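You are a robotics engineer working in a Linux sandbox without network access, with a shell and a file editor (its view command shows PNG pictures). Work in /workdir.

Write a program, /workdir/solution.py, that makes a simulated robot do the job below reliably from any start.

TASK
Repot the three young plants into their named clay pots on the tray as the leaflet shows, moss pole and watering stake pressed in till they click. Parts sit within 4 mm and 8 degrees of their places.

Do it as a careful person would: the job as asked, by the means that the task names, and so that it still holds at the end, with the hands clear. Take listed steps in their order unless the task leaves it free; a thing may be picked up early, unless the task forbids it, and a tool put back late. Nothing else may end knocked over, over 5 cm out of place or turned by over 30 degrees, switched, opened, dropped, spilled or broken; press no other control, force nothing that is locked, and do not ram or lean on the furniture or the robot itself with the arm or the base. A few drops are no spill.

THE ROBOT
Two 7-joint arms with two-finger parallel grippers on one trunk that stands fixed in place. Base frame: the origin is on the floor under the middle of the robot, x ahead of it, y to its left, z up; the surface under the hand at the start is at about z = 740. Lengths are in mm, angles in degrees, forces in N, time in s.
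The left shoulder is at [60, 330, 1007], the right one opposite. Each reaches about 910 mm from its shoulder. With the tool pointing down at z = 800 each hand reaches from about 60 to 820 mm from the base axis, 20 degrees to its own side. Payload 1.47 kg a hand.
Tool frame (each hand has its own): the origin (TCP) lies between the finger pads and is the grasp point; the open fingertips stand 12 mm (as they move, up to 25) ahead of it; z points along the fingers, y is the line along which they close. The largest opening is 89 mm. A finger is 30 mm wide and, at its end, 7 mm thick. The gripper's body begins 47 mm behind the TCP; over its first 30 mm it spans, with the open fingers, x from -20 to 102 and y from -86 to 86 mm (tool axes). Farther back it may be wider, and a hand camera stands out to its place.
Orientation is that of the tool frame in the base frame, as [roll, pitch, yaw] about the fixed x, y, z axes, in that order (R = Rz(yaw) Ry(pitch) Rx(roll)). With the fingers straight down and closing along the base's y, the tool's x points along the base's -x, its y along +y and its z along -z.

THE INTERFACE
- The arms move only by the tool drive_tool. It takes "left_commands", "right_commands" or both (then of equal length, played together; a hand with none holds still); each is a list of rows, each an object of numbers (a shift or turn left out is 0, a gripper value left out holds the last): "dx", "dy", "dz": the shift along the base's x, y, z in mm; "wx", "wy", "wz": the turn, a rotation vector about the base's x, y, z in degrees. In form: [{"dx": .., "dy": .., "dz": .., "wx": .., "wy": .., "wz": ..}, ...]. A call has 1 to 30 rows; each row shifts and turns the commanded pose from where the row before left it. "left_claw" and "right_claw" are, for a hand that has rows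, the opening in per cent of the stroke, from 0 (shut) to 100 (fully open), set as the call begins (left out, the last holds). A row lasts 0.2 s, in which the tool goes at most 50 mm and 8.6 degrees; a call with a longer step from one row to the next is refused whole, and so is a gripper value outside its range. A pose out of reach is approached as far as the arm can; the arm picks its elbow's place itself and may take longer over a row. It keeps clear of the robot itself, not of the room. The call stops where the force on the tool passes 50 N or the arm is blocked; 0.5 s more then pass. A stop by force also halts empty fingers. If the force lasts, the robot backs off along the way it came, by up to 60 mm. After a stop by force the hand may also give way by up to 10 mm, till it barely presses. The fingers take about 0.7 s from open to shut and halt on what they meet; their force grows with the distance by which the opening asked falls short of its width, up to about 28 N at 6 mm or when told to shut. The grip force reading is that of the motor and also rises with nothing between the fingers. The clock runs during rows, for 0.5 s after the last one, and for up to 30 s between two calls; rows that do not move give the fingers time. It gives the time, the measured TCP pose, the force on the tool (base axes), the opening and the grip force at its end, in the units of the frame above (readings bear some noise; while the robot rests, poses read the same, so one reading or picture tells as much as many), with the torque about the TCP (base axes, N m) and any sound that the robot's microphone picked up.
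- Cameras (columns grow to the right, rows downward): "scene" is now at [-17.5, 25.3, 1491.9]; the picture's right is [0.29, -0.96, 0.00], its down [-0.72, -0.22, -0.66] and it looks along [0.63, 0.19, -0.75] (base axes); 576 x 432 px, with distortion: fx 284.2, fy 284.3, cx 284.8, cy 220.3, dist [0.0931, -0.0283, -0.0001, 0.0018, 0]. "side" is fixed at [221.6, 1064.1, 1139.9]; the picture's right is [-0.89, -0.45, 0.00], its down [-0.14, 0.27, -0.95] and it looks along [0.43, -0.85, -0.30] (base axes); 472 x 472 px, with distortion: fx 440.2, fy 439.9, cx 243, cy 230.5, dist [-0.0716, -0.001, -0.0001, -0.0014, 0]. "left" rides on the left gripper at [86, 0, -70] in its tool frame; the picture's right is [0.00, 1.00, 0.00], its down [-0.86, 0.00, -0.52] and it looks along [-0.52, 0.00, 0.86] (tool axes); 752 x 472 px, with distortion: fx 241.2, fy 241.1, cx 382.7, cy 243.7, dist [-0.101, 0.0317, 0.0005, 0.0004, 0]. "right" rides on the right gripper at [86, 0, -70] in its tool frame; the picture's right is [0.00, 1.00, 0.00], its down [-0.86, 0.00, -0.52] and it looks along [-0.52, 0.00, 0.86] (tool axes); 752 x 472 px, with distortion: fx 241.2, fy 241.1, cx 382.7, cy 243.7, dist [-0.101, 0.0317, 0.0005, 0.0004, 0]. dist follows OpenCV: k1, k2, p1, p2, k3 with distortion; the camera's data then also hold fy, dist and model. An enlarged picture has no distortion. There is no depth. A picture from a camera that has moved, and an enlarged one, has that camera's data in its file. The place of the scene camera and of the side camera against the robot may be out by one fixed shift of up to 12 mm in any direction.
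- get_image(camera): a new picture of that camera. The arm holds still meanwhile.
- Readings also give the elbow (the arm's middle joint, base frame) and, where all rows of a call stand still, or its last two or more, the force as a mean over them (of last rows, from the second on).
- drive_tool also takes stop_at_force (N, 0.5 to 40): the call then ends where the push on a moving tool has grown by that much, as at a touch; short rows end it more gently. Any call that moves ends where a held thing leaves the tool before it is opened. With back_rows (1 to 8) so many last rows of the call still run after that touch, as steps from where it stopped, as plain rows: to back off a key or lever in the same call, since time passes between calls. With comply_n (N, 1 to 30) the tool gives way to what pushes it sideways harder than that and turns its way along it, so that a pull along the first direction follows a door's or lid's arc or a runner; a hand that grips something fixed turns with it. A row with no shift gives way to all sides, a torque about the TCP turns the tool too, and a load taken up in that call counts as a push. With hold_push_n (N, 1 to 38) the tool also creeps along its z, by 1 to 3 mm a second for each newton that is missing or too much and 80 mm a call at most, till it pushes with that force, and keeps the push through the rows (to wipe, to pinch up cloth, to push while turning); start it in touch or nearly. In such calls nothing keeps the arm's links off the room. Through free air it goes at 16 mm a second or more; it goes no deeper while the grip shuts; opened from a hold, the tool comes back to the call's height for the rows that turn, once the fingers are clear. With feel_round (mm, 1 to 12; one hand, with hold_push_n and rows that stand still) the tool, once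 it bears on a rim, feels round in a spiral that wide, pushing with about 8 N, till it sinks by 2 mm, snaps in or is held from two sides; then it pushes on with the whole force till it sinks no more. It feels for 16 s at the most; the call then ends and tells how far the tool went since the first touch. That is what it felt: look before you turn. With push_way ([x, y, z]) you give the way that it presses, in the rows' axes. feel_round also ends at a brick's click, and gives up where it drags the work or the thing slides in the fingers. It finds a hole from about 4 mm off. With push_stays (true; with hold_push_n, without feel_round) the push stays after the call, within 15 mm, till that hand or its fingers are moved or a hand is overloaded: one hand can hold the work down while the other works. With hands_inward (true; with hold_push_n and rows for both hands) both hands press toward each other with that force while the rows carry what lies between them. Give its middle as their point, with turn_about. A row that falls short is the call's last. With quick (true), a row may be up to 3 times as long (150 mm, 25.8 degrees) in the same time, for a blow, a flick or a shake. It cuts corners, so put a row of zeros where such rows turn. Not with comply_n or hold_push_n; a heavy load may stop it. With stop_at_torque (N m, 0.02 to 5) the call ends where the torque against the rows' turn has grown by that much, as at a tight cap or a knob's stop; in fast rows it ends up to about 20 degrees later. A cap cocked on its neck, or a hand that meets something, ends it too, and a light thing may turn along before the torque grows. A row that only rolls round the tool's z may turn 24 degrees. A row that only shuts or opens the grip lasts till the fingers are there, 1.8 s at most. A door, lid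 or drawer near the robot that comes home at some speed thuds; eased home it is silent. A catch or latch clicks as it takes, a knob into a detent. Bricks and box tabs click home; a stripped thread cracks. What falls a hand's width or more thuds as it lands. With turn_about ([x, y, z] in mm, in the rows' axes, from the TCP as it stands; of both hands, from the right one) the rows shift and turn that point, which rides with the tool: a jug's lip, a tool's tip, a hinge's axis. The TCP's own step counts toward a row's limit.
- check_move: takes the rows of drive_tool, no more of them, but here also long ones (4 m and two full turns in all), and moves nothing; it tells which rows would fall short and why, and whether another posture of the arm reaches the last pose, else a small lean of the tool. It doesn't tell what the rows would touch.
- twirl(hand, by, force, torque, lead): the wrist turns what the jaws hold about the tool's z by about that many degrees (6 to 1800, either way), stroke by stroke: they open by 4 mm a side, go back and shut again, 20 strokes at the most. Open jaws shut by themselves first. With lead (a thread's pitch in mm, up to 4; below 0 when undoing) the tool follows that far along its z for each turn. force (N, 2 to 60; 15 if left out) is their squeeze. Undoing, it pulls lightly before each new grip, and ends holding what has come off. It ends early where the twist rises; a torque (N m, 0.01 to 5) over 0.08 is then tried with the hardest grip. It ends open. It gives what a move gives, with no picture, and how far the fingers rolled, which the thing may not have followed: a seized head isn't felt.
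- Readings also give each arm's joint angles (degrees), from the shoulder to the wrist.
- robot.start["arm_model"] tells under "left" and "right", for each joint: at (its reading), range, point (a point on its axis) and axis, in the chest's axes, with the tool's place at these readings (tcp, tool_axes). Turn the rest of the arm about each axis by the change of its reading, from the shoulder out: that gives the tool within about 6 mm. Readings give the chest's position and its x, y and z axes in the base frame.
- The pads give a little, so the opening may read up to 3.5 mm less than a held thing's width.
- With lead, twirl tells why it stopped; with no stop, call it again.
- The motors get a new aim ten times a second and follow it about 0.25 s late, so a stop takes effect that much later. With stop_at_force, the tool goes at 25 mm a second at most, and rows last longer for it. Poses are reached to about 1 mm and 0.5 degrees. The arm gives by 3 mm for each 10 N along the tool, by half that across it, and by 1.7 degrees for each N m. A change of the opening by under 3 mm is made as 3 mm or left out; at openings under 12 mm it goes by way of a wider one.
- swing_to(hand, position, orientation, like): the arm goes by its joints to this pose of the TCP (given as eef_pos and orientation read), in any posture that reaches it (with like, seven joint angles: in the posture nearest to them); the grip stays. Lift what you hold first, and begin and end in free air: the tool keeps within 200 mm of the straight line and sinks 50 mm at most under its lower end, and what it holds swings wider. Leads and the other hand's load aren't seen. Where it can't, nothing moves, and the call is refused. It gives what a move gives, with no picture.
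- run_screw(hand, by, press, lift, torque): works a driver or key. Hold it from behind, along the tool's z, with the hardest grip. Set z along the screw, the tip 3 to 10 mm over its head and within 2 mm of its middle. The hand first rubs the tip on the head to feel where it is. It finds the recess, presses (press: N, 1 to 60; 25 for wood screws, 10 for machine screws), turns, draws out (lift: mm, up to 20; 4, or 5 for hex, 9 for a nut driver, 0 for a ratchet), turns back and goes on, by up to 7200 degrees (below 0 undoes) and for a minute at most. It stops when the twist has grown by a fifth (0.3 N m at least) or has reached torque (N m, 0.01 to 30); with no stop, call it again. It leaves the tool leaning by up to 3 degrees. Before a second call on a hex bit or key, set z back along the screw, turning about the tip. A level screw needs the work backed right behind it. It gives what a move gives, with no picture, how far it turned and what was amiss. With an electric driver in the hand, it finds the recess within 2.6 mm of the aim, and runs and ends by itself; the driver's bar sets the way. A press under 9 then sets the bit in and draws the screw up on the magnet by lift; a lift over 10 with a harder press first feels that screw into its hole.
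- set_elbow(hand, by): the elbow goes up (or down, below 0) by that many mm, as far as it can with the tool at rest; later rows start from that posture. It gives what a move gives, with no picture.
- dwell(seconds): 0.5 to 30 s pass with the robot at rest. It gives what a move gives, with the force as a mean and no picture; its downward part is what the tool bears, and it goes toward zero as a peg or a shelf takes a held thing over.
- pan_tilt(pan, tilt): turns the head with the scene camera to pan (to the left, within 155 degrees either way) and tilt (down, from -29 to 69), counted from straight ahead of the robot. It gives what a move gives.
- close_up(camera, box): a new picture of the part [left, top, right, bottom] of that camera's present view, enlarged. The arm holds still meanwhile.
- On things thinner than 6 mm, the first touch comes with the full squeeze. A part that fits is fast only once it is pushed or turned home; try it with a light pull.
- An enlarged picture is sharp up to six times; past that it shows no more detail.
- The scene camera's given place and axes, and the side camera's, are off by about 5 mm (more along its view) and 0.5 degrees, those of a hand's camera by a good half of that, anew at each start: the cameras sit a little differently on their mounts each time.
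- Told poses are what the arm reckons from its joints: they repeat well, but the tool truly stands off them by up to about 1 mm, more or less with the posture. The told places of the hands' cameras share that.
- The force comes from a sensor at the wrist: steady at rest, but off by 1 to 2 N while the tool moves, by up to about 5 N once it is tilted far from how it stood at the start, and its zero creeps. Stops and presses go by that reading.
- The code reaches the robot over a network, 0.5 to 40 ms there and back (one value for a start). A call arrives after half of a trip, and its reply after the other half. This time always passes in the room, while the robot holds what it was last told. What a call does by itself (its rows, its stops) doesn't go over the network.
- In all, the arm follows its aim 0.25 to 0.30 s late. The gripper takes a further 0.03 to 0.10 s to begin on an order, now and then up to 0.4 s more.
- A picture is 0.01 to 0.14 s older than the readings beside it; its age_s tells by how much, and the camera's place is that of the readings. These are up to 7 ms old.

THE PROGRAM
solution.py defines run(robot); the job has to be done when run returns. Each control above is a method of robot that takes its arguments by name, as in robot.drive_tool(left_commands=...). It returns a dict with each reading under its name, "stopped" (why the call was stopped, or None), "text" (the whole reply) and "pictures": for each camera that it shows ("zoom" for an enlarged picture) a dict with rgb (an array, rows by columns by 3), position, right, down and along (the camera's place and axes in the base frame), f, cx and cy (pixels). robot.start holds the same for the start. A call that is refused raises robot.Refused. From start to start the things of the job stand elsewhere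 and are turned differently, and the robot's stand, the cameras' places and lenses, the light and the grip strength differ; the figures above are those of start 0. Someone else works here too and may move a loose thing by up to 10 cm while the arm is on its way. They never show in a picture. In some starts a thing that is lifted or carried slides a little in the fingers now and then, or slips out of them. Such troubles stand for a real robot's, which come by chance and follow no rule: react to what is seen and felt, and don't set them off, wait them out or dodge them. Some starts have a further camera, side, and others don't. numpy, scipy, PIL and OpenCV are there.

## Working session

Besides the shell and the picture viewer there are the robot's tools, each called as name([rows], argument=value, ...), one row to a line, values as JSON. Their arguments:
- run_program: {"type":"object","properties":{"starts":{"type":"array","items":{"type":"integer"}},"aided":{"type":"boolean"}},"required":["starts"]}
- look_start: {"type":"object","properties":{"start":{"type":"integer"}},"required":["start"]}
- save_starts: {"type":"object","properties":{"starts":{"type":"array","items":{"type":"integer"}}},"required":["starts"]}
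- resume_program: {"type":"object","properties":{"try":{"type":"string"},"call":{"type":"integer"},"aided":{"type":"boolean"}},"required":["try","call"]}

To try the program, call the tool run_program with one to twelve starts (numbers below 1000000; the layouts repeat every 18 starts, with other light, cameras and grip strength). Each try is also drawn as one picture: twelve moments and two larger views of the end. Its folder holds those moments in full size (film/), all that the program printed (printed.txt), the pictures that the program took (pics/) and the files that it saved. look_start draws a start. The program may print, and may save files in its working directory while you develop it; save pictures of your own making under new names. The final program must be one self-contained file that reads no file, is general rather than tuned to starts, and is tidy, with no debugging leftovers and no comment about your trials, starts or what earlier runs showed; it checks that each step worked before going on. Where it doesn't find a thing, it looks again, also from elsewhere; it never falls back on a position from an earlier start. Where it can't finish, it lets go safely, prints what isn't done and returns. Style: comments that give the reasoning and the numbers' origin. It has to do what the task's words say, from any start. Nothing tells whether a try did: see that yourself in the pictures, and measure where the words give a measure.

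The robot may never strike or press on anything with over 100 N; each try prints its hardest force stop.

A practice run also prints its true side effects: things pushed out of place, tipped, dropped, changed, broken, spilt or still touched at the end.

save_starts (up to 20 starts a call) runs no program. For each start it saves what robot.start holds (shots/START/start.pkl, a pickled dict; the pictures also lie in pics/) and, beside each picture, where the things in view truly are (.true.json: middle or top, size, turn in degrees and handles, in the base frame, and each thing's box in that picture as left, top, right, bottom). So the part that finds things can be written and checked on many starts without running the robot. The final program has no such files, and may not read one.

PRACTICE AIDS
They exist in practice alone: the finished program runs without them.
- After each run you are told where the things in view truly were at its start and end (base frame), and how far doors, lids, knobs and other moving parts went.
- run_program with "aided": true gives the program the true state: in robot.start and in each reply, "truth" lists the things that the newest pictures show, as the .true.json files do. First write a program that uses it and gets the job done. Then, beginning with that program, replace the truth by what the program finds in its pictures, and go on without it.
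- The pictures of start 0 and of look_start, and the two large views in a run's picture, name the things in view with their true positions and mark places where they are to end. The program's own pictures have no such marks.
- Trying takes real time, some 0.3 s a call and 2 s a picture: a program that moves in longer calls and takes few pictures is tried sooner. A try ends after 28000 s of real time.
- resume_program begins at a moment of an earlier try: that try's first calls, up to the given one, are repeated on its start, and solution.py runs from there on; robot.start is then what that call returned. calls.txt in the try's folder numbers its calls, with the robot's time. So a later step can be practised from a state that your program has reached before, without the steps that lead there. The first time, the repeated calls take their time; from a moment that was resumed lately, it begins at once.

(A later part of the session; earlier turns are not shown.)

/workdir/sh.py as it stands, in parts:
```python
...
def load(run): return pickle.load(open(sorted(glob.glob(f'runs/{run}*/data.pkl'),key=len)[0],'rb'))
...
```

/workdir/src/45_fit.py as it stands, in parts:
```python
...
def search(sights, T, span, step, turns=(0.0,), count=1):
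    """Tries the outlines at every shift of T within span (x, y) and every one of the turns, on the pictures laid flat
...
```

run_program(starts=[1,6,28,29], aided=true)

```text
start 1: the program ran to its end; ended at 1129 s after 493 calls; force stops 0; side effects: none; picture: runs/028_start1/film.png
truly, at the start (base frame, mm): windowsill tray middle [728.0, 67.0, 750.0], turned -89.0 degrees; terracotta windowsill pot middle [740.0, 418.0, 790.0], turned -91.0 degrees; drain disc middle [550.0, 157.0, 755.0], turned 18.0 degrees; young monstera middle [797.0, -236.0, 861.0], turned 24.0 degrees; cream windowsill pot middle [482.0, 494.0, 790.0], turned 152.0 degrees; drain disc middle [586.0, 14.0, 755.0], turned -6.0 degrees; young money tree middle [692.0, -284.0, 856.0], turned 24.0 degrees; slate windowsill pot middle [418.0, 184.0, 790.0], turned -19.0 degrees; drain disc middle [386.0, -42.0, 755.0], turned -78.0 degrees; young elephant ear middle [587.0, -330.0, 872.0], turned 24.0 degrees; moss pole middle [589.0, -92.0, 857.0], turned -93.0 degrees; watering stake middle [529.0, -88.0, 808.0], turned -93.0 degrees; cane block middle [559.0, -90.0, 759.0], turned -93.0 degrees; nursery pack middle [688.0, -275.0, 777.0], turned -66.0 degrees
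truly, at the end (base frame, mm): windowsill tray middle [728.0, 67.0, 750.0], turned -89.0 degrees; terracotta windowsill pot middle [727.0, 203.0, 794.0], turned -88.0 degrees; drain disc middle [724.0, 203.0, 764.0], turned 13.0 degrees; young monstera middle [718.0, 207.0, 869.0], turned -107.0 degrees; cream windowsill pot middle [728.0, 66.0, 794.0], turned 91.0 degrees; drain disc middle [725.0, 64.0, 764.0], turned -1.0 degrees; young money tree middle [593.0, 344.0, 794.0], turned 34.0 degrees; slate windowsill pot middle [730.0, -68.0, 794.0], turned -92.0 degrees; drain disc middle [730.0, -65.0, 764.0], turned -54.0 degrees; young elephant ear middle [732.0, -74.0, 881.0], turned 30.0 degrees; moss pole middle [748.0, 198.0, 908.0], turned -93.0 degrees; watering stake middle [717.0, -48.0, 859.0], turned -89.0 degrees
Looking again, as the elephant ear does not go into its place.
Looking again, as not to be found: money tree.
Looking again, as not to be found: money tree.
Looking again, as not to be found: money tree.
Not in place: money tree, moss pole, watering stake.

start 6: the program ran to its end; ended at 936 s after 455 calls; force stops 1, the hardest at 54 N; side effects: none; picture: runs/028_start6/film.png
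truly, at the start (base frame, mm): windowsill tray middle [708.0, 133.0, 750.0], turned -90.0 degrees; terracotta windowsill pot middle [708.0, 437.0, 790.0], turned 170.0 degrees; drain disc middle [379.0, 15.0, 755.0], turned -104.0 degrees; young monstera middle [682.0, -172.0, 861.0], turned 6.0 degrees; cream windowsill pot middle [439.0, 461.0, 790.0], turned 96.0 degrees; drain disc middle [557.0, 98.0, 755.0], turned 175.0 degrees; young money tree middle [568.0, -186.0, 856.0], turned 6.0 degrees; slate windowsill pot middle [523.0, 264.0, 790.0], turned 46.0 degrees; drain disc middle [860.0, -30.0, 755.0], turned 93.0 degrees; young elephant ear middle [453.0, -197.0, 872.0], turned 6.0 degrees; moss pole middle [586.0, -40.0, 857.0], turned -99.0 degrees; watering stake middle [527.0, -31.0, 808.0], turned -99.0 degrees; nursery pack middle [567.0, -176.0, 777.0], turned -84.0 degrees; cane block middle [556.0, -36.0, 759.0], turned -99.0 degrees
truly, at the end (base frame, mm): windowsill tray middle [708.0, 133.0, 750.0], turned -90.0 degrees; terracotta windowsill pot middle [709.0, 270.0, 794.0], turned 89.0 degrees; drain disc middle [710.0, 1.0, 764.0], turned -119.0 degrees; young monstera middle [704.0, 271.0, 869.0], turned -90.0 degrees; cream windowsill pot middle [708.0, 135.0, 794.0], turned 92.0 degrees; drain disc middle [708.0, 138.0, 764.0], turned 169.0 degrees; young money tree middle [697.0, 138.0, 865.0], turned -92.0 degrees; slate windowsill pot middle [708.0, 0.0, 794.0], turned 90.0 degrees; drain disc middle [710.0, 271.0, 764.0], turned 112.0 degrees; young elephant ear middle [711.0, -9.0, 881.0], turned 20.0 degrees; moss pole middle [734.0, 271.0, 908.0], turned -91.0 degrees; watering stake middle [700.0, 20.0, 859.0], turned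 -86.0 degrees
truly, parts that move: brown carton right wall turns from 90 (shut) to 0 (open) degrees: 2 at the start, 2 to 2 on the way, 2 at the end; brown carton right bottom flap turns from 90 (shut) to 0 (open) degrees: -0 at the start, -0 to -0 on the way, -0 at the end
Looking again, as the drain disc for the terracotta pot is not where it was.
Looking again, as the money tree is not where it was.
All three plants are repotted.

start 28: the program ran to its end; ended at 726 s after 305 calls; force stops 0; side effects: none; picture: runs/028_start28/film.png
truly, at the start (base frame, mm): windowsill tray middle [720.0, 230.0, 750.0], turned -90.0 degrees; terracotta windowsill pot middle [686.0, 597.0, 790.0], turned -163.0 degrees; drain disc middle [378.0, 94.0, 755.0], turned 63.0 degrees; young monstera middle [819.0, -67.0, 861.0], turned 1.0 degrees; cream windowsill pot middle [454.0, 592.0, 790.0], turned -64.0 degrees; drain disc middle [611.0, 211.0, 755.0], turned -171.0 degrees; young money tree middle [704.0, -70.0, 856.0], turned 1.0 degrees; slate windowsill pot middle [479.0, 304.0, 790.0], turned -84.0 degrees; drain disc middle [491.0, 165.0, 755.0], turned 123.0 degrees; young elephant ear middle [589.0, -71.0, 872.0], turned 1.0 degrees; moss pole middle [591.0, 46.0, 857.0], turned -89.0 degrees; watering stake middle [531.0, 44.0, 808.0], turned -89.0 degrees; cane block middle [561.0, 45.0, 759.0], turned -89.0 degrees; cedar slat middle [525.0, -415.0, 750.0], turned -88.0 degrees; cedar slat middle [577.0, -419.0, 750.0], turned -91.0 degrees; nursery pack middle [704.0, -60.0, 777.0], turned -89.0 degrees
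truly, at the end (base frame, mm): windowsill tray middle [720.0, 230.0, 750.0], turned -90.0 degrees; terracotta windowsill pot middle [720.0, 365.0, 794.0], turned -91.0 degrees; drain disc middle [718.0, 96.0, 764.0], turned 30.0 degrees; young monstera middle [819.0, -67.0, 861.0], turned 1.0 degrees; cream windowsill pot middle [721.0, 231.0, 794.0], turned -92.0 degrees; drain disc middle [721.0, 364.0, 764.0], turned -180.0 degrees; young money tree middle [543.0, 465.0, 795.0], turned -72.0 degrees; slate windowsill pot middle [719.0, 96.0, 794.0], turned -89.0 degrees; drain disc middle [720.0, 231.0, 764.0], turned 117.0 degrees; young elephant ear middle [721.0, 88.0, 881.0], turned 20.0 degrees; moss pole middle [591.0, 46.0, 857.0], turned -89.0 degrees; watering stake middle [531.0, 44.0, 808.0], turned -89.0 degrees
Looking again, as the money tree slipped out of the fingers.
Looking again, as not to be found: money tree.
Looking again, as not to be found: money tree.
Looking again, as not to be found: money tree.
Not in place: money tree, monstera, moss pole, watering stake.

start 29: the program ran to its end; ended at 838 s after 408 calls; force stops 1, the hardest at 56 N; side effects: none; picture: runs/028_start29/film.png
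truly, at the start (base frame, mm): windowsill tray middle [732.0, 73.0, 750.0], turned 88.0 degrees; terracotta windowsill pot middle [654.0, 481.0, 790.0], turned 93.0 degrees; drain disc middle [665.0, 359.0, 755.0], turned 169.0 degrees; young monstera middle [791.0, -233.0, 861.0], turned -4.0 degrees; cream windowsill pot middle [508.0, 479.0, 790.0], turned -5.0 degrees; drain disc middle [484.0, 162.0, 755.0], turned 140.0 degrees; young money tree middle [677.0, -226.0, 856.0], turned -4.0 degrees; slate windowsill pot middle [553.0, 331.0, 790.0], turned -171.0 degrees; drain disc middle [513.0, 64.0, 755.0], turned 62.0 degrees; young elephant ear middle [562.0, -216.0, 872.0], turned -4.0 degrees; moss pole middle [571.0, -90.0, 857.0], turned -76.0 degrees; watering stake middle [513.0, -104.0, 808.0], turned -76.0 degrees; cane block middle [542.0, -97.0, 759.0], turned -76.0 degrees; nursery pack middle [678.0, -216.0, 777.0], turned -94.0 degrees; cedar slat middle [525.0, -515.0, 750.0], turned -88.0 degrees; cedar slat middle [577.0, -519.0, 750.0], turned -91.0 degrees
truly, at the end (base frame, mm): windowsill tray middle [732.0, 73.0, 750.0], turned 88.0 degrees; terracotta windowsill pot middle [737.0, 209.0, 794.0], turned 88.0 degrees; drain disc middle [735.0, 208.0, 764.0], turned 179.0 degrees; young monstera middle [728.0, 208.0, 869.0], turned -90.0 degrees; cream windowsill pot middle [731.0, 71.0, 794.0], turned -93.0 degrees; drain disc middle [732.0, 71.0, 764.0], turned 144.0 degrees; young money tree middle [722.0, 72.0, 865.0], turned -94.0 degrees; slate windowsill pot middle [726.0, -62.0, 794.0], turned 83.0 degrees; drain disc middle [727.0, -64.0, 764.0], turned 61.0 degrees; young elephant ear middle [728.0, -71.0, 881.0],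 turned 19.0 degrees; moss pole middle [759.0, 208.0, 908.0], turned -45.0 degrees; watering stake middle [718.0, -42.0, 859.0], turned -56.0 degrees
All three plants are repotted.
```

```bash
cd /workdir; grep -n -E "^(---|===|###|!!!|END)|HEARD|STOP |skew" runs/028_start1/log.txt | cut -c1-200
```

```text
1:=== survey c0 t0
2:   c13 t21 open [3, 4, 5, 6, 7, 8, 11, 10, 9, 12, 13] skew [np.float64(113.2), np.float64(113.2), np.float64(3.2)] ['err [ 3 -3  0] y0', 'err [ 3 -2  0] y0', 'err [ 4 -3  0] y0'] [[729, 67], [692, -
3:=== labels c19 t38 [88, -28, -18] [-3, 61, 71] unread 0
4:--- terracotta pot left az -135 tilt 9 t final c19 t38
12:--- cream pot left az -60 tilt 9  final c38 t81
20:--- slate pot right az -30 tilt 9  final c55 t112
28:=== labels c81 t157 [1, -1, -2] [1, -1, -2] unread 0
29:--- drain disc for the terracotta pot left az 0 tilt 8 t final c81 t157
39:--- drain disc for the cream pot left az 0 tilt 15 t final c101 t194
49:--- drain disc for the slate pot right az -30 tilt 15 t final c121 t230
59:--- elephant ear left az -81 tilt 59 t final c143 t271
71:!!! TROUBLE the elephant ear does not go into its place c164 t306
76:!!! TROUBLE the elephant ear does not go into its place c171 t318
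80:=== survey c181 t335
81:   c192 t353 open [11, 10, 9, 12, 13] skew [np.float64(113.4), np.float64(124.8), np.float64(2.6)] ['err [ 5 -5  0] y4', 'err [0 2 0] y0', 'err [ 1 -1  0] y0'] [[728, 67], [684, -262], [563, -92], 
82:--- elephant ear left az -81 tilt 30  final c192 t353
92:--- money tree right az -59 tilt 39  STOPOVER [ 420. -250.] c212 t401
99:--- money tree left az 45 tilt 74 t final c232 t443
111:--- monstera right az -40 tilt 60 t STOPOVER [560.  30.] c254 t482
118:--- monstera left az -40 tilt 60 t STOPOVER [700. 450.] c274 t553
125:--- monstera left az 2 tilt 84 t final c295 t593
137:--- moss pole left az -59 tilt 45  final c312 t624
147:   HEARD ['heard: snap'] 332
150:--- watering stake right az -14 tilt 30  final c337 t672
159:   HEARD ['heard: snap'] 355
162:=== survey c358 t713
163:   c371 t733 open [] skew [np.float64(-0.3), np.float64(-0.2), np.float64(-1.6)] ['err [-1 -2  0] y-2', 'err [ 2 -1  0] y1', 'err [-1  0  0] y-1'] [[728, 67], [684, -262], [563, -92], [728, 203], 
164:######## EXPERIMENT
165:### straighten monstera 8.7 err [-1 -2  0] y7
166:--- moss pole left az 59 tilt 45  final c371 t733
170:### after 0.0
171:### straighten money tree -8.2 err [ 2 -1  0] y-7
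172:--- money tree left az 119 tilt 85 t final c382 t768
175:!!! TROUBLE the money tree is not where it was c390 t784
176:### straighten elephant ear -10.6 err [-1  0  0] y-10
177:--- watering stake right az -45 tilt 30  final c392 t788
178:   HEARD ['heard: thud'] 394
182:### after 0.0
183:=== survey c406 t816
184:!!! TROUBLE not to be found: money tree c435 t888
185:=== survey c435 t888
186:!!! TROUBLE not to be found: money tree c463 t991
187:=== survey c463 t991
188:!!! TROUBLE not to be found: money tree c491 t1093
189:END c493 t1128 cpu 420
```

```bash
cd /workdir && grep -n -A14 -E "^--- money" runs/028_start28/log.txt | cut -c1-170 | head -60; cat sh.py | head -30
```

```text
76:--- money tree right az 0 tilt 74 t STOPOVER [ 490. -180.] c179 t330
77-    entry p47 money tree ev 219 moved [-0.3  0.1] y-1 err [1 1 0] y0
78-    grasp p48 money tree ev 190 moved [-1.  -0.2] y-0 err [0 1 0] y0
79-  lifted c193 t363 op 18.8 gf 27.8
80-    load  err [1 0 0] y0
81-    feel 4.0 stop short [-0.  -0.3  8.8] F [1.8 1.9 0.9] c198
82-    out p50 money tree ev 244 moved [ 0. -1.] y-0 err [ 1 -1  0] y0
83:--- money tree left az 45 tilt 74 t final c201 t378
84-    entry p51 money tree ev 252 moved [1.2 1.1] y0 err [2 0 0] y0
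85-    grasp p52 money tree ev 166 moved [-1.2 -0.1] y-0 err [1 0 0] y0
86-!!! TROUBLE the money tree slipped out of the fingers c214 t404
87-=== survey c214 t404
88-   HEARD ['heard: thud'] 220
89-!!! TROUBLE not to be found: money tree c244 t481
90-=== survey c244 t481
91-!!! TROUBLE not to be found: money tree c272 t584
92-=== survey c272 t584
93-!!! TROUBLE not to be found: money tree c300 t691
94-END c302 t726 cpu 360
from rectv import *
def load(run): return pickle.load(open(sorted(glob.glob(f'runs/{run}*/data.pkl'),key=len)[0],'rb'))
if __name__=='__main__':
    D=load(sys.argv[1])
    if len(sys.argv)==2:
        print([(i,d['tag'],d['cam'][0],d['thing']) for i,d in enumerate(D['data'])])
    else:
        ims=[]
        for i in sys.argv[2:]:
            d=D['data'][int(i)]; im=np.ascontiguousarray(d['pic']['rgb']).copy(); cv2.putText(im,f"{i} {d['tag']}",(5,18),0,.6,(255,255,0),2); ims.append(im)
        sheet('a.png',ims,2)
```

```bash
cd /workdir && sed -n 57,92p runs/028_start1/log.txt | cut -c1-170; sed -n 164,184p runs/028_start1/log.txt | cut -c1-170; python3 sh.py 028_start28 51 52 53 54
```

```text
    feel 4.0 free short [ 0.7 -0.5 -0.8] F [-0.3  0.3  0.2] c140
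    out p37 drain disc f ev 35 moved [0.5 0.7] y-2 err [0 0 0] y0
--- elephant ear left az -81 tilt 59 t final c143 t271
    entry p38 elephant ear ev 242 moved [-3.4  2.6] y-0 err [0 0 0] y0
    grasp p39 elephant ear ev 221 moved [-0.4  0.5] y0 err [0 0 0] y0
  lifted c157 t297 op 19.8 gf 27.5
    near p40 slate pot ev 0 moved [0. 0.] y0 err [0 0 0] y0
    near p40 tray ev 0 moved [0. 0.] y0 err [0 0 0] y0
    load  err [-4  1 25] y10 TILT 13
    feel 6.0 stop short [ 0.5 -1.3 62.8] F [-1.3  3.   0.8] c160
    near p41 slate pot ev 0 moved [0. 0.] y0 err [ 1 -1  0] y1
    near p41 tray ev 0 moved [0. 0.] y0 err [0 0 0] y0
    load  err [-5  2 26] y9 TILT 14
    feel 6.0 stop short [ 0.8  0.6 64.7] F [-0.9  2.7  0.2] c163
!!! TROUBLE the elephant ear does not go into its place c164 t306
    load  err [-4  6 18] y-2 TILT 4
    feel 6.0 stop short [ 0.  -0.3 45.1] F [-0.5  1.5 -1.2] c167
    load  err [-5  7 17] y-2 TILT 2
    feel 6.0 stop short [ 0.2 -0.8 44.7] F [-0.7  1.6 -1.3] c170
!!! TROUBLE the elephant ear does not go into its place c171 t318
    load  err [-3  7 16] y-3 TILT 2
    feel 4.0 stop short [-0.1 -0.3 23.7] F [-0.3  2.  -3.3] c176
    out p45 elephant ear ev 273 moved [  3.9 -10.1] y3 err [ 1 -1  0] y0
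=== survey c181 t335
   c192 t353 open [11, 10, 9, 12, 13] skew [np.float64(113.4), np.float64(124.8), np.float64(2.6)] ['err [ 5 -5  0] y4', 'err [0 2 0] y0', 'err [ 1 -1  0] y0'] [[728, 67]
--- elephant ear left az -81 tilt 30  final c192 t353
    entry p49 elephant ear ev 232 moved [-0.5  1.1] y0 err [1 0 0] y1
    grasp p50 elephant ear ev 171 moved [-0.1 -0.7] y-0 err [ 0 -1  0] y0
  lifted c203 t386 op 19.5 gf 27.8
    near p51 slate pot ev 99 moved [-1.9  2.1] y0 err [-1  1  0] y1
    load  err [ 1 -2  5] y0
    near p52 slate pot ev 81 moved [ 0.6 -0.2] y-0 err [0 1 0] y1
    load  err [ 1 -1  4] y0
    feel 4.0 stop short [-0.3 -0.5 12. ] F [-0.4  0.9 -1.7] c209
    out p53 elephant ear ev 204 moved [-1.2  0.9] y-1 err [0 0 0] y-1
--- money tree right az -59 tilt 39  STOPOVER [ 420. -250.] c212 t401
######## EXPERIMENT
### straighten monstera 8.7 err [-1 -2  0] y7
--- moss pole left az 59 tilt 45  final c371 t733
    entry p89 moss pole ev 71 moved [0. 0.] y0 err [-1 -2  0] y0
    grasp p90 moss pole ev 69 moved [0. 0.] y0 err [-1 -2  0] y0
    feel 8.0 free short [-0.5  0.1 -0.1] F [-0.9  0.9 -0.9] c380
### after 0.0
### straighten money tree -8.2 err [ 2 -1  0] y-7
--- money tree left az 119 tilt 85 t final c382 t768
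    entry p91 money tree ev 218 moved [-0.4  2.5] y6 err [1 1 0] y0
    grasp p92 money tree ev -128 moved [0. 0.] y0 err [1 1 0] y0
!!! TROUBLE the money tree is not where it was c390 t784
### straighten elephant ear -10.6 err [-1  0  0] y-10
--- watering stake right az -45 tilt 30  final c392 t788
   HEARD ['heard: thud'] 394
    entry p93 watering sta ev 100 moved [0.3 0.5] y0 err [-1  0  0] y0
    grasp p94 watering sta ev 71 moved [0. 0.] y0 err [-1  0  0] y0
    feel 8.0 free short [-0.7  0.1 -0.1] F [0.  0.5 0.8] c404
### after 0.0
=== survey c406 t816
!!! TROUBLE not to be found: money tree c435 t888
```

View /workdir/a.png

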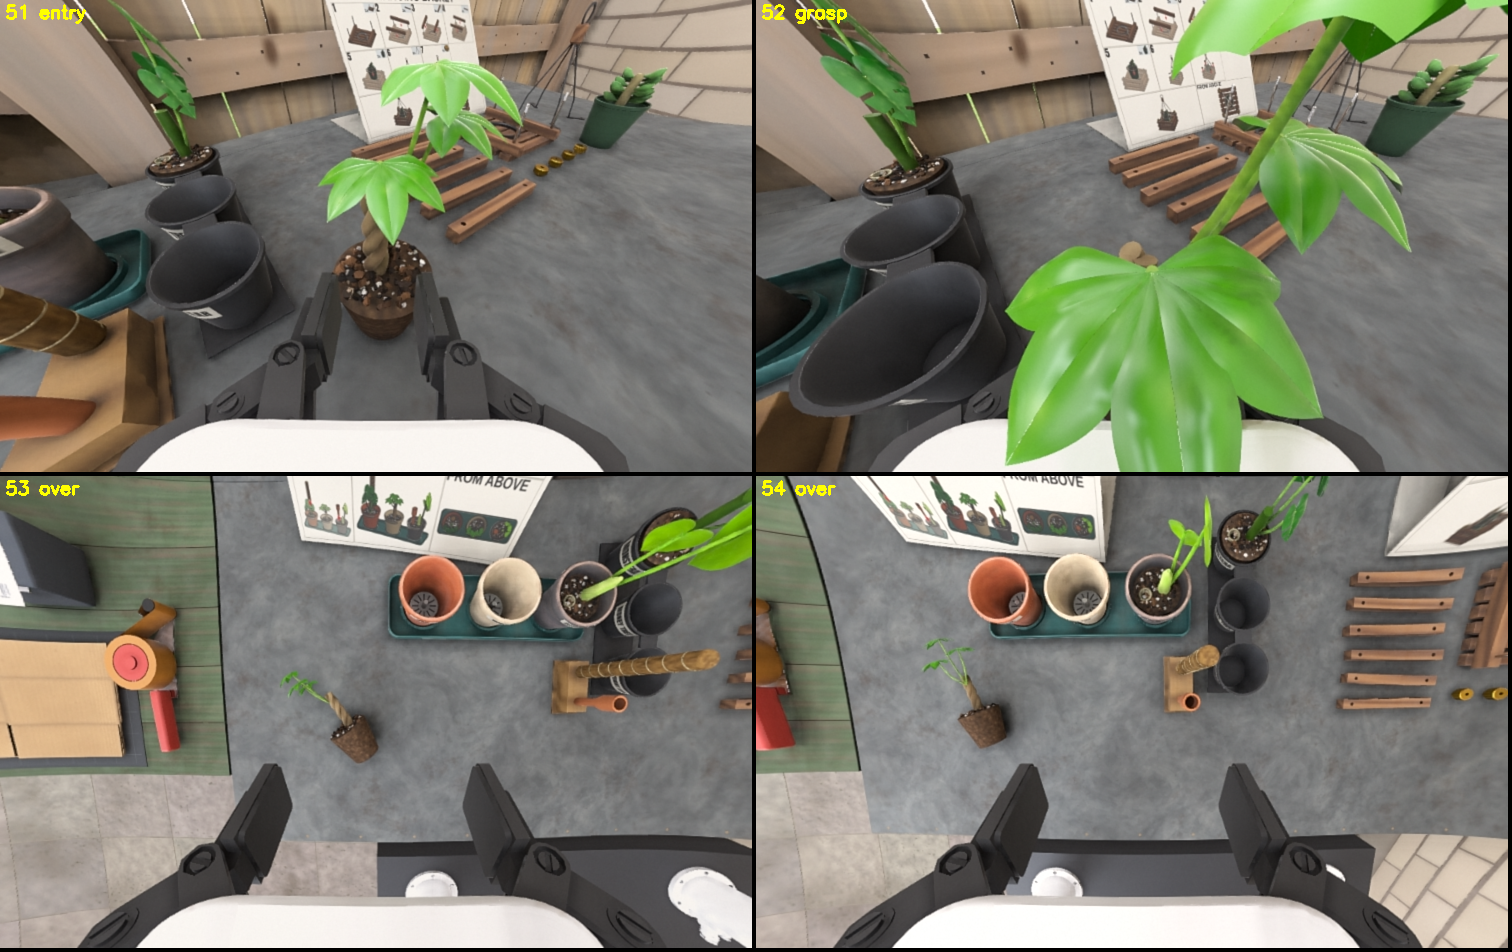

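```bash
cd /workdir && cat > cl.py <<'E'
import pickle,sys,glob
C=pickle.load(open(glob.glob(f'runs/{sys.argv[1]}/data.pkl')[0],'rb'))['calls']
for i in range(int(sys.argv[2])-1,int(sys.argv[3])):
    c=C[i]; h=sys.argv[4] if len(sys.argv)>4 else 'left'
    a={k:(round(v,1) if isinstance(v,float) else v) for k,v in c['args'].items() if k not in('position','orientation','like')}
    if h+'_eef_pos' in c: print(i+1,c['name'][:5],c['hand'],a,'t',c['t'],c[h+'_eef_pos'],'F',c[h+'_contact_force'],'T',c[h+'_ft_torque'],'op',c[h+'_opening'],c[h+'_grasp_force'],(c['stopped'] or '')[:90])
    else: print(i+1,c['name'],a)
E
python3 cl.py 028_start28 207 222 | cut -c1-260; python3 cl.py 028_start1 386 395 | cut -c1-260
```

```text
207 get_image {'camera': 'left'}
208 drive ['l'] {} t 395.1 [434.2, -132.3, 866.4] F [0.3, 0.8, 0.5] T [0.08, 0.05, -0.17] op 39.6 0.2 
209 drive ['l'] {'stop_at_force': 5.0} t 398.9 [490.0, -171.2, 848.6] F [0.1, 0.8, 0.5] T [0.08, 0.04, -0.17] op 39.6 0.1 
210 get_image {'camera': 'left'}
211 drive ['l'] {} t 399.9 [488.0, -172.9, 847.5] F [0.2, 0.8, 0.1] T [0.06, 0.0, -0.17] op 39.6 0.1 
212 drive ['l'] {} t 400.9 [487.9, -171.5, 848.7] F [0.1, 0.7, 0.0] T [0.05, -0.02, -0.15] op 39.6 0.1 
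213 drive ['l'] {'left_claw': 0.0} t 402.1 [488.0, -171.5, 848.7] F [0.1, 0.6, 0.0] T [0.05, -0.03, -0.13] op 18.0 28.0 
214 drive ['l'] {'stop_at_force': 14.0} t 404.4 [488.3, -171.5, 888.4] F [0.5, 0.8, -1.5] T [0.09, 0.05, -0.2] op 2.8 24.9 
215 drive ['l'] {} t 406.6 [488.2, -171.8, 1130.5] F [0.3, 0.9, -1.6] T [0.08, 0.04, -0.19] op 2.8 25.1 
216 swing [] {'hand': 'left'} t 409.8 [366.9, 192.4, 1839.1] F [0.3, 0.3, -1.7] T [0.18, 0.09, -0.11] op 2.8 24.8 
217 swing [] {'hand': 'left'} t 411.6 [292.7, 236.6, 1872.7] F [0.3, 0.5, -1.5] T [0.21, 0.11, -0.13] op 2.8 25.3 
218 swing [] {'hand': 'left'} t 414.5 [547.9, 421.9, 1229.5] F [-0.1, 0.5, -1.2] T [-0.05, 0.02, -0.06] op 2.8 25.3 
219 swing [] {'hand': 'left'} t 416.3 [500.3, 450.2, 1150.2] F [0.2, 0.9, -1.7] T [-0.11, -0.02, -0.07] op 2.8 25.2 
220 drive ['l'] {'left_claw': 100.0} t 417.7 [499.8, 450.2, 1150.0] F [-0.2, 0.7, 0.4] T [-0.08, 0.02, -0.05] op 88.4 0.0 
221 get_image {'camera': 'left'}
222 swing [] {'hand': 'left'} t 420.4 [499.8, 130.8, 1150.6] F [-0.3, 0.4, 0.3] T [-0.06, -0.02, -0.04] op 88.4 0.1 
386 drive ['l'] {'left_claw': 43.9} t 778.9 [659.4, 32.9, 870.7] F [-1.3, 0.9, -0.4] T [0.01, -0.07, -0.19] op 39.0 0.0 
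387 get_image {'camera': 'left'}
388 drive ['l'] {} t 780.4 [662.3, 29.6, 871.9] F [-1.6, 0.7, 0.0] T [0.0, -0.03, -0.2] op 39.0 0.0 
389 drive ['l'] {'stop_at_force': 5.0} t 784.1 [724.3, 62.9, 864.6] F [-1.4, 0.8, -0.1] T [-0.01, -0.04, -0.2] op 39.0 0.0 
390 get_image {'camera': 'left'}
391 drive ['l'] {'left_claw': 43.9} t 785.0 [724.2, 62.8, 864.7] F [-1.6, 0.6, -0.2] T [0.01, -0.06, -0.19] op 39.0 0.1 
392 drive ['l'] {'stop_at_force': 8.0} t 788.7 [662.8, 30.1, 869.8] F [-1.5, 0.5, -0.1] T [0.0, -0.05, -0.18] op 39.0 0.2 
393 drive ['l'] {} t 792.3 [599.9, 60.6, 1130.2] F [-2.0, 0.3, -1.8] T [0.03, 0.0, -0.18] op 39.0 0.1 
394 swing [] {'hand': 'left'} t 796.8 [272.0, 778.9, 1118.0] F [-0.7, -0.3, 0.1] T [0.02, -0.12, -0.03] op 39.0 0.1 
395 swing [] {'hand': 'left'} t 798.0 [219.9, 800.2, 1129.9] F [-0.4, -0.7, 0.3] T [0.07, -0.07, 0.0] op 39.0 0.0 
```

View /workdir/runs/028_start28/film.png

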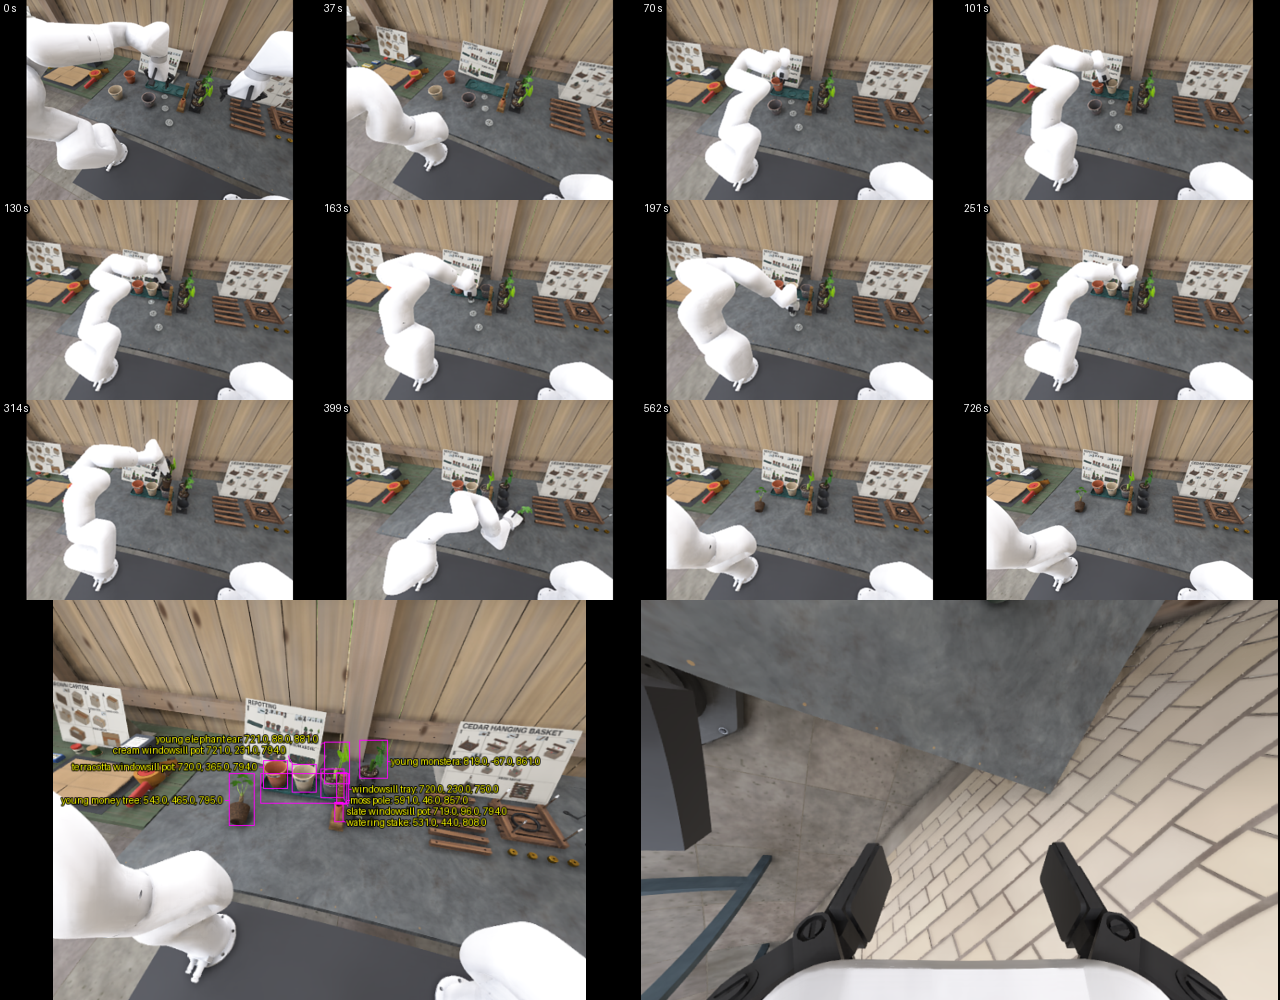

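```bash
cd /workdir && python3 cl.py 028_start1 152 178 | cut -c1-200; python3 sh.py 028_start1 39 40 42 44
```

```text
152 drive ['l'] {} t 288.7 [549.4, -272.6, 894.3] F [-0.5, 2.1, -1.4] T [-0.29, -0.13, -0.09] op 39.7 0.0 
153 drive ['l'] {'stop_at_force': 5.0} t 292.2 [581.5, -323.7, 859.1] F [-0.4, 2.0, -1.5] T [-0.3, -0.12, -0.1] op 39.7 0.1 
154 get_image {'camera': 'left'}
155 drive ['l'] {'left_claw': 0.0} t 293.6 [581.8, -323.5, 859.2] F [-0.1, 2.3, -1.2] T [-0.29, -0.15, -0.08] op 19.5 27.8 
156 drive ['l'] {'stop_at_force': 14.0} t 295.9 [581.5, -323.2, 899.3] F [-0.4, 2.4, -3.2] T [-0.23, -0.11, -0.1] op 21.8 27.4 
157 drive ['l'] {} t 297.4 [581.3, -322.5, 964.3] F [-0.3, 2.2, -3.7] T [-0.33, -0.12, -0.13] op 19.8 27.5 
158 drive ['l'] {} t 301.2 [730.0, -71.4, 973.8] F [-0.4, 2.3, -3.1] T [-0.27, -0.09, -0.1] op 18.9 28.0 
159 get_image {'camera': 'left'}
160 drive ['l'] {'stop_at_force': 6.0} t 302.9 [729.6, -72.2, 967.0] F [-1.3, 3.0, 0.8] T [-0.47, -0.01, -0.18] op 18.9 28.1 stopped in row 5 (left hand): the force on the tool changed by as much as w
161 drive ['l'] {'stop_at_force': 10.0} t 304.1 [730.3, -70.1, 972.2] F [-0.3, 2.3, -3.2] T [-0.29, -0.09, -0.11] op 18.9 27.9 
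162 get_image {'camera': 'left'}
163 drive ['l'] {'stop_at_force': 6.0} t 305.8 [729.9, -70.3, 968.9] F [-0.9, 2.7, 0.2] T [-0.4, -0.15, -0.12] op 18.2 28.2 stopped in row 4 (left hand): the force on the tool changed by as much as wa
164 drive ['l'] {'stop_at_force': 10.0} t 306.7 [730.0, -70.2, 969.7] F [-0.4, 2.7, -2.3] T [-0.27, -0.12, -0.09] op 18.2 28.2 
165 drive ['l'] {} t 310.5 [582.0, -323.7, 964.8] F [-0.2, 2.1, -3.2] T [-0.27, -0.08, -0.12] op 17.3 28.0 
166 get_image {'camera': 'left'}
167 drive ['l'] {'stop_at_force': 6.0} t 312.9 [582.1, -323.6, 940.3] F [-0.5, 1.5, -1.2] T [-0.35, -0.14, -0.12] op 17.3 28.7 stopped in row 8 (left hand): the force on the tool changed by as much as
168 drive ['l'] {'stop_at_force': 10.0} t 314.7 [582.0, -323.4, 964.7] F [0.0, 1.6, -3.4] T [-0.26, -0.09, -0.11] op 17.3 27.7 
169 get_image {'camera': 'left'}
170 drive ['l'] {'stop_at_force': 6.0} t 317.1 [582.3, -324.1, 939.9] F [-0.7, 1.6, -1.3] T [-0.35, -0.18, -0.1] op 17.3 28.0 stopped in row 8 (left hand): the force on the tool changed by as much as 
171 drive ['l'] {'stop_at_force': 10.0} t 318.8 [581.4, -323.0, 965.1] F [-0.5, 2.5, -3.5] T [-0.36, -0.14, -0.12] op 17.3 28.4 
172 drive ['l'] {} t 323.7 [558.4, 28.5, 890.9] F [-0.5, 1.9, -3.2] T [-0.27, -0.09, -0.06] op 17.3 28.0 
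173 get_image {'camera': 'left'}
174 drive ['l'] {} t 324.9 [559.6, 28.2, 887.9] F [-0.4, 1.8, -3.4] T [-0.28, -0.11, -0.08] op 17.3 28.6 
175 drive ['l'] {} t 325.8 [557.9, 28.5, 886.8] F [-0.3, 2.4, -3.5] T [-0.35, -0.11, -0.11] op 17.3 27.8 
176 drive ['l'] {'stop_at_force': 4.0} t 328.3 [558.8, 27.9, 865.9] F [-0.3, 2.0, -3.3] T [-0.27, -0.09, -0.09] op 16.6 28.0 stopped in row 9 (left hand): the force on the tool changed by as much as w
177 drive ['l'] {'left_claw': 30.0} t 329.2 [559.0, 27.8, 866.1] F [-0.1, 2.1, -1.3] T [-0.31, -0.09, -0.12] op 26.2 0.2 
178 drive ['l'] {'stop_at_force': 4.0} t 330.6 [559.5, 28.5, 851.7] F [-0.4, 2.4, -1.3] T [-0.32, -0.11, -0.1] op 26.2 0.0 
```

View /workdir/a.png

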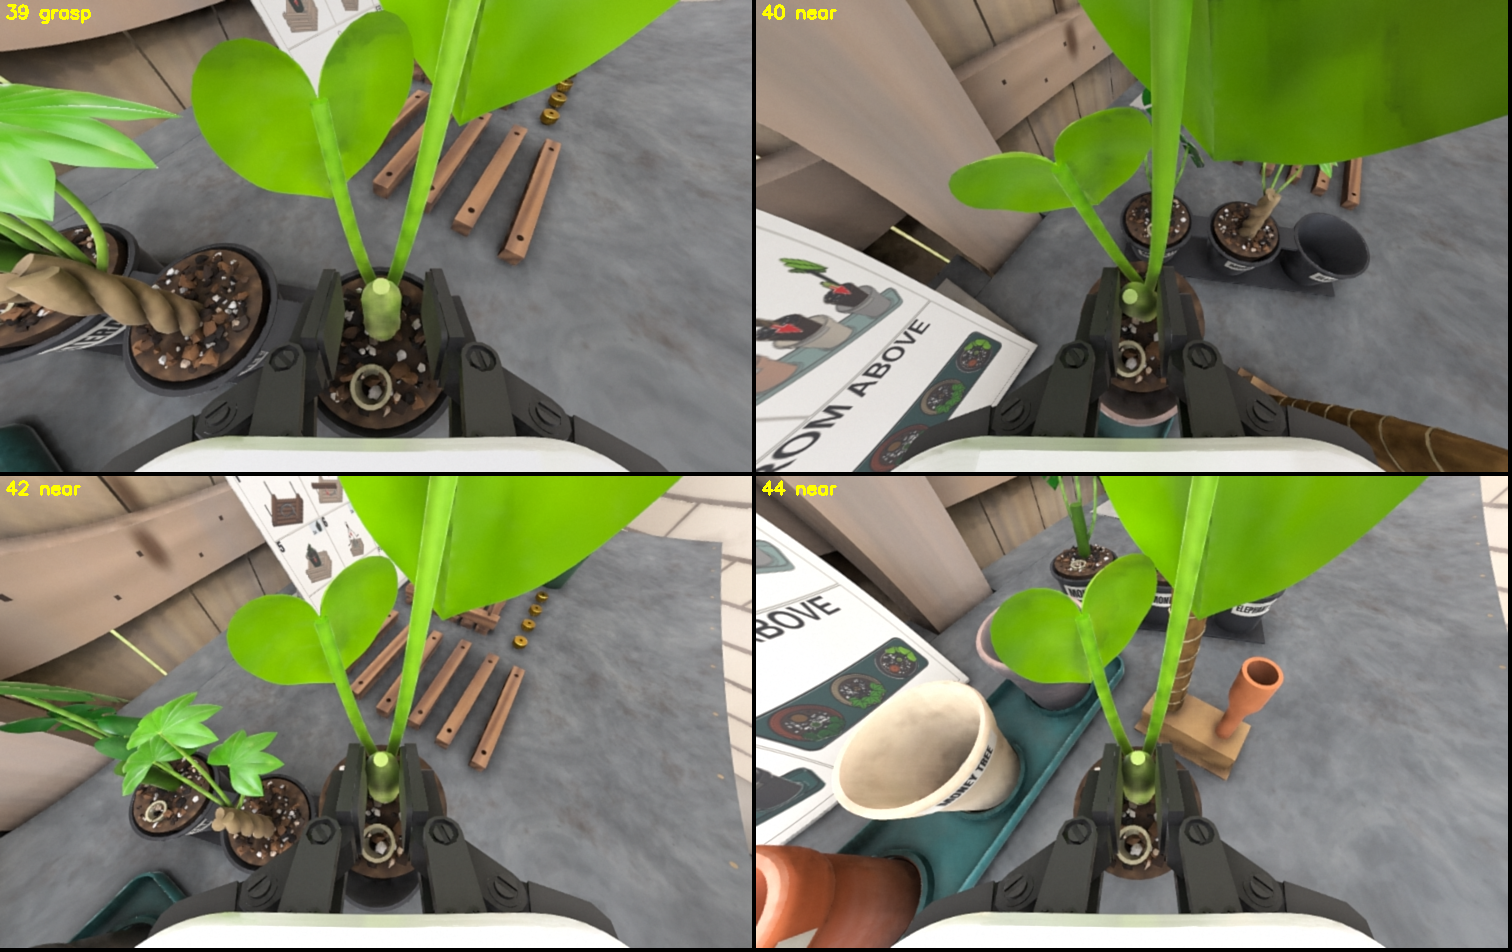

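```bash
cd /workdir && ls -d runs/*/ | wc -l; for f in runs/*/log.txt; do n=$(grep -c '^---' $f); echo "$f picks $n slipped $(grep -c 'slipped' $f)"; awk '/^---/{h=$0} /load /{print h " || " $0}' $f | python3 -c "
import sys,re
last=None
for l in sys.stdin:
    m=re.search(r'SLID \[([^\]]*)\]',l); e=re.search(r'err \[([^\]]*)\]',l)
    s=[float(x) for x in m.group(1).split()] if m else [0]; er=[float(x) for x in e.group(1).split()] if e else [0]
    h=l.split('||')[0]
    if (max(map(abs,s))>4.5 or max(map(abs,er))>5) and h!=last: print('     ',l.strip()[:190]); last=h
"; done 2>&1 | tail -70
```

```text
45
runs/009_start0/log.txt picks 0 slipped 0
runs/010_start2/log.txt picks 9 slipped 0
runs/011_start2/log.txt picks 0 slipped 0
runs/012_start2/log.txt picks 0 slipped 0
runs/013_start2/log.txt picks 0 slipped 0
runs/014_start2/log.txt picks 2 slipped 0
runs/015_start2/log.txt picks 0 slipped 0
runs/016_start2/log.txt picks 0 slipped 0
runs/017_start2/log.txt picks 0 slipped 0
runs/018_start2/log.txt picks 0 slipped 0
runs/019_start2/log.txt picks 0 slipped 0
runs/020_start2/log.txt picks 0 slipped 0
runs/021_start2/log.txt picks 5 slipped 0
runs/023_start0/log.txt picks 14 slipped 0
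runs/023_start1/log.txt picks 4 slipped 0
runs/023_start3/log.txt picks 14 slipped 0
runs/023_start5/log.txt picks 14 slipped 0
runs/025_start1/log.txt picks 16 slipped 0
      --- cream pot left az -135 tilt 9  final c61 t112 ||     load SLID [0.8 0.6 5.2] [-0.1 -0.1  0. ] err [ 0 -1  0] y-1
      --- monstera right az 129 tilt 84 t final c341 t605 ||     load  err [-6  2  1] y0
      --- monstera right az 129 tilt 84 t final c380 t689 ||     load SLID [ 0.4  5.1 -0.6] [ 1.5  0.5 -2.5] err [-1  0  2] y2
runs/027_start1/log.txt picks 16 slipped 0
      --- monstera left az 2 tilt 84 t final c230 t431 ||     load SLID [3.  4.5 5.4] [-0.3  3.2 -2.9] err [-5 -6  6] y0 TILT 4
      --- moss pole left az -59 tilt 45  final c255 t479 ||     load SLID [-0.4 -0.4 -6.2] [ 0.  0. -0.] err [ 0 -2 11] y0 TILT 2
      --- watering stake left az -14 tilt 30  final c282 t528 ||     load SLID [ 6.1 -0.2 -1.6] [ 0.  0. -0.] err [-1  0  1] y0
      --- watering stake right az -45 tilt 30  final c363 t673 ||     load SLID [ 9.1  0.2 -4.2] [ 0.  0. -0.] err [ 1 -1  0] y0
      --- watering stake right az -59 tilt 30  final c406 t753 ||     load SLID [ 5.9  0.  -4.8] [ 0.  0. -0.] err [ 5 -2  1] y0
runs/027_start14/log.txt picks 15 slipped 0
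      --- money tree right az -59 tilt 39  STOPOVER [ 420. -250.] c157 t294 ||     load SLID [-2.7 -0.1  5.1] [-1.2 -1.3 -1.5] err [-4  0 -2] y2
      --- monstera left az -40 tilt 60 t STOPOVER [420. 310.] c228 t454 ||     load SLID [-5.4  6.1  7.3] [-0.   2.1 -2.8] err [2 9 6] y1 TILT 4
      --- monstera left az 44 tilt 85 t final c251 t495 ||     load SLID [-0.3  7.8  0.7] [-1.7  0.1 -3.2] err [-6 -7  1] y-1 TILT 3
      --- moss pole left az -45 tilt 45  final c293 t566 ||     load SLID [ 3.1 -0.9  5.5] [ 0.1  0.  -0.1] err [ 1 -1 -6] y0
runs/027_start28/log.txt picks 16 slipped 0
      --- monstera right az 44 tilt 75 t STOPOVER [ 560. -180.] c215 t402 ||     load SLID [3.  5.4 3.5] [ 2.7  0.9 -3.8] err [4 4 4] y-1 TILT 4
      --- monstera left az 44 tilt 85 t final c260 t504 ||     load SLID [1.3 7.9 1.1] [-0.   0.3 -3.5] err [-5 -7  3] y-1 TILT 4
      --- moss pole left az -59 tilt 45  final c363 t702 ||     load SLID [ 4.6 -0.3  3.9] [ 0.  0. -0.] err [ 1 -2 -6] y0
runs/027_start6/log.txt picks 18 slipped 0
      --- money tree left az 45 tilt 74 t final c196 t367 ||     load SLID [ 3.4 -2.9  3.3] [0.5 1.7 1.3] err [ 6 -1  2] y1
runs/028_start1/log.txt picks 18 slipped 0
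      --- elephant ear left az -81 tilt 59 t final c143 t271 ||     load  err [-4  1 25] y10 TILT 13
runs/028_start28/log.txt picks 10 slipped 1
      --- elephant ear left az -81 tilt 30  final c156 t292 ||     load SLID [ 0.7 -1.   6.2] [ 0.2 -1.1  0. ] err [ 1 -3  0] y0
runs/028_start29/log.txt picks 19 slipped 0
      --- monstera left az -90 tilt 45 t STOPOVER [560. 170.] c229 t464 ||     load SLID [-4.7 -0.8  3. ] [ 0.3 -3.4  0.1] err [ 0 -6  0] y0 TILT 3
      --- monstera left az 44 tilt 85 t final c252 t505 ||     load SLID [ 0.2  5.  -0.3] [-0.5 -0.1 -2. ] err [-5 -4  2] y-1 TILT 2
runs/028_start6/log.txt picks 23 slipped 0
      --- money tree left az 45 tilt 74 t final c218 t421 ||     load SLID [ 3.2 -3.4  3. ] [0.7 1.6 1.3] err [ 7 -1  2] y1
```

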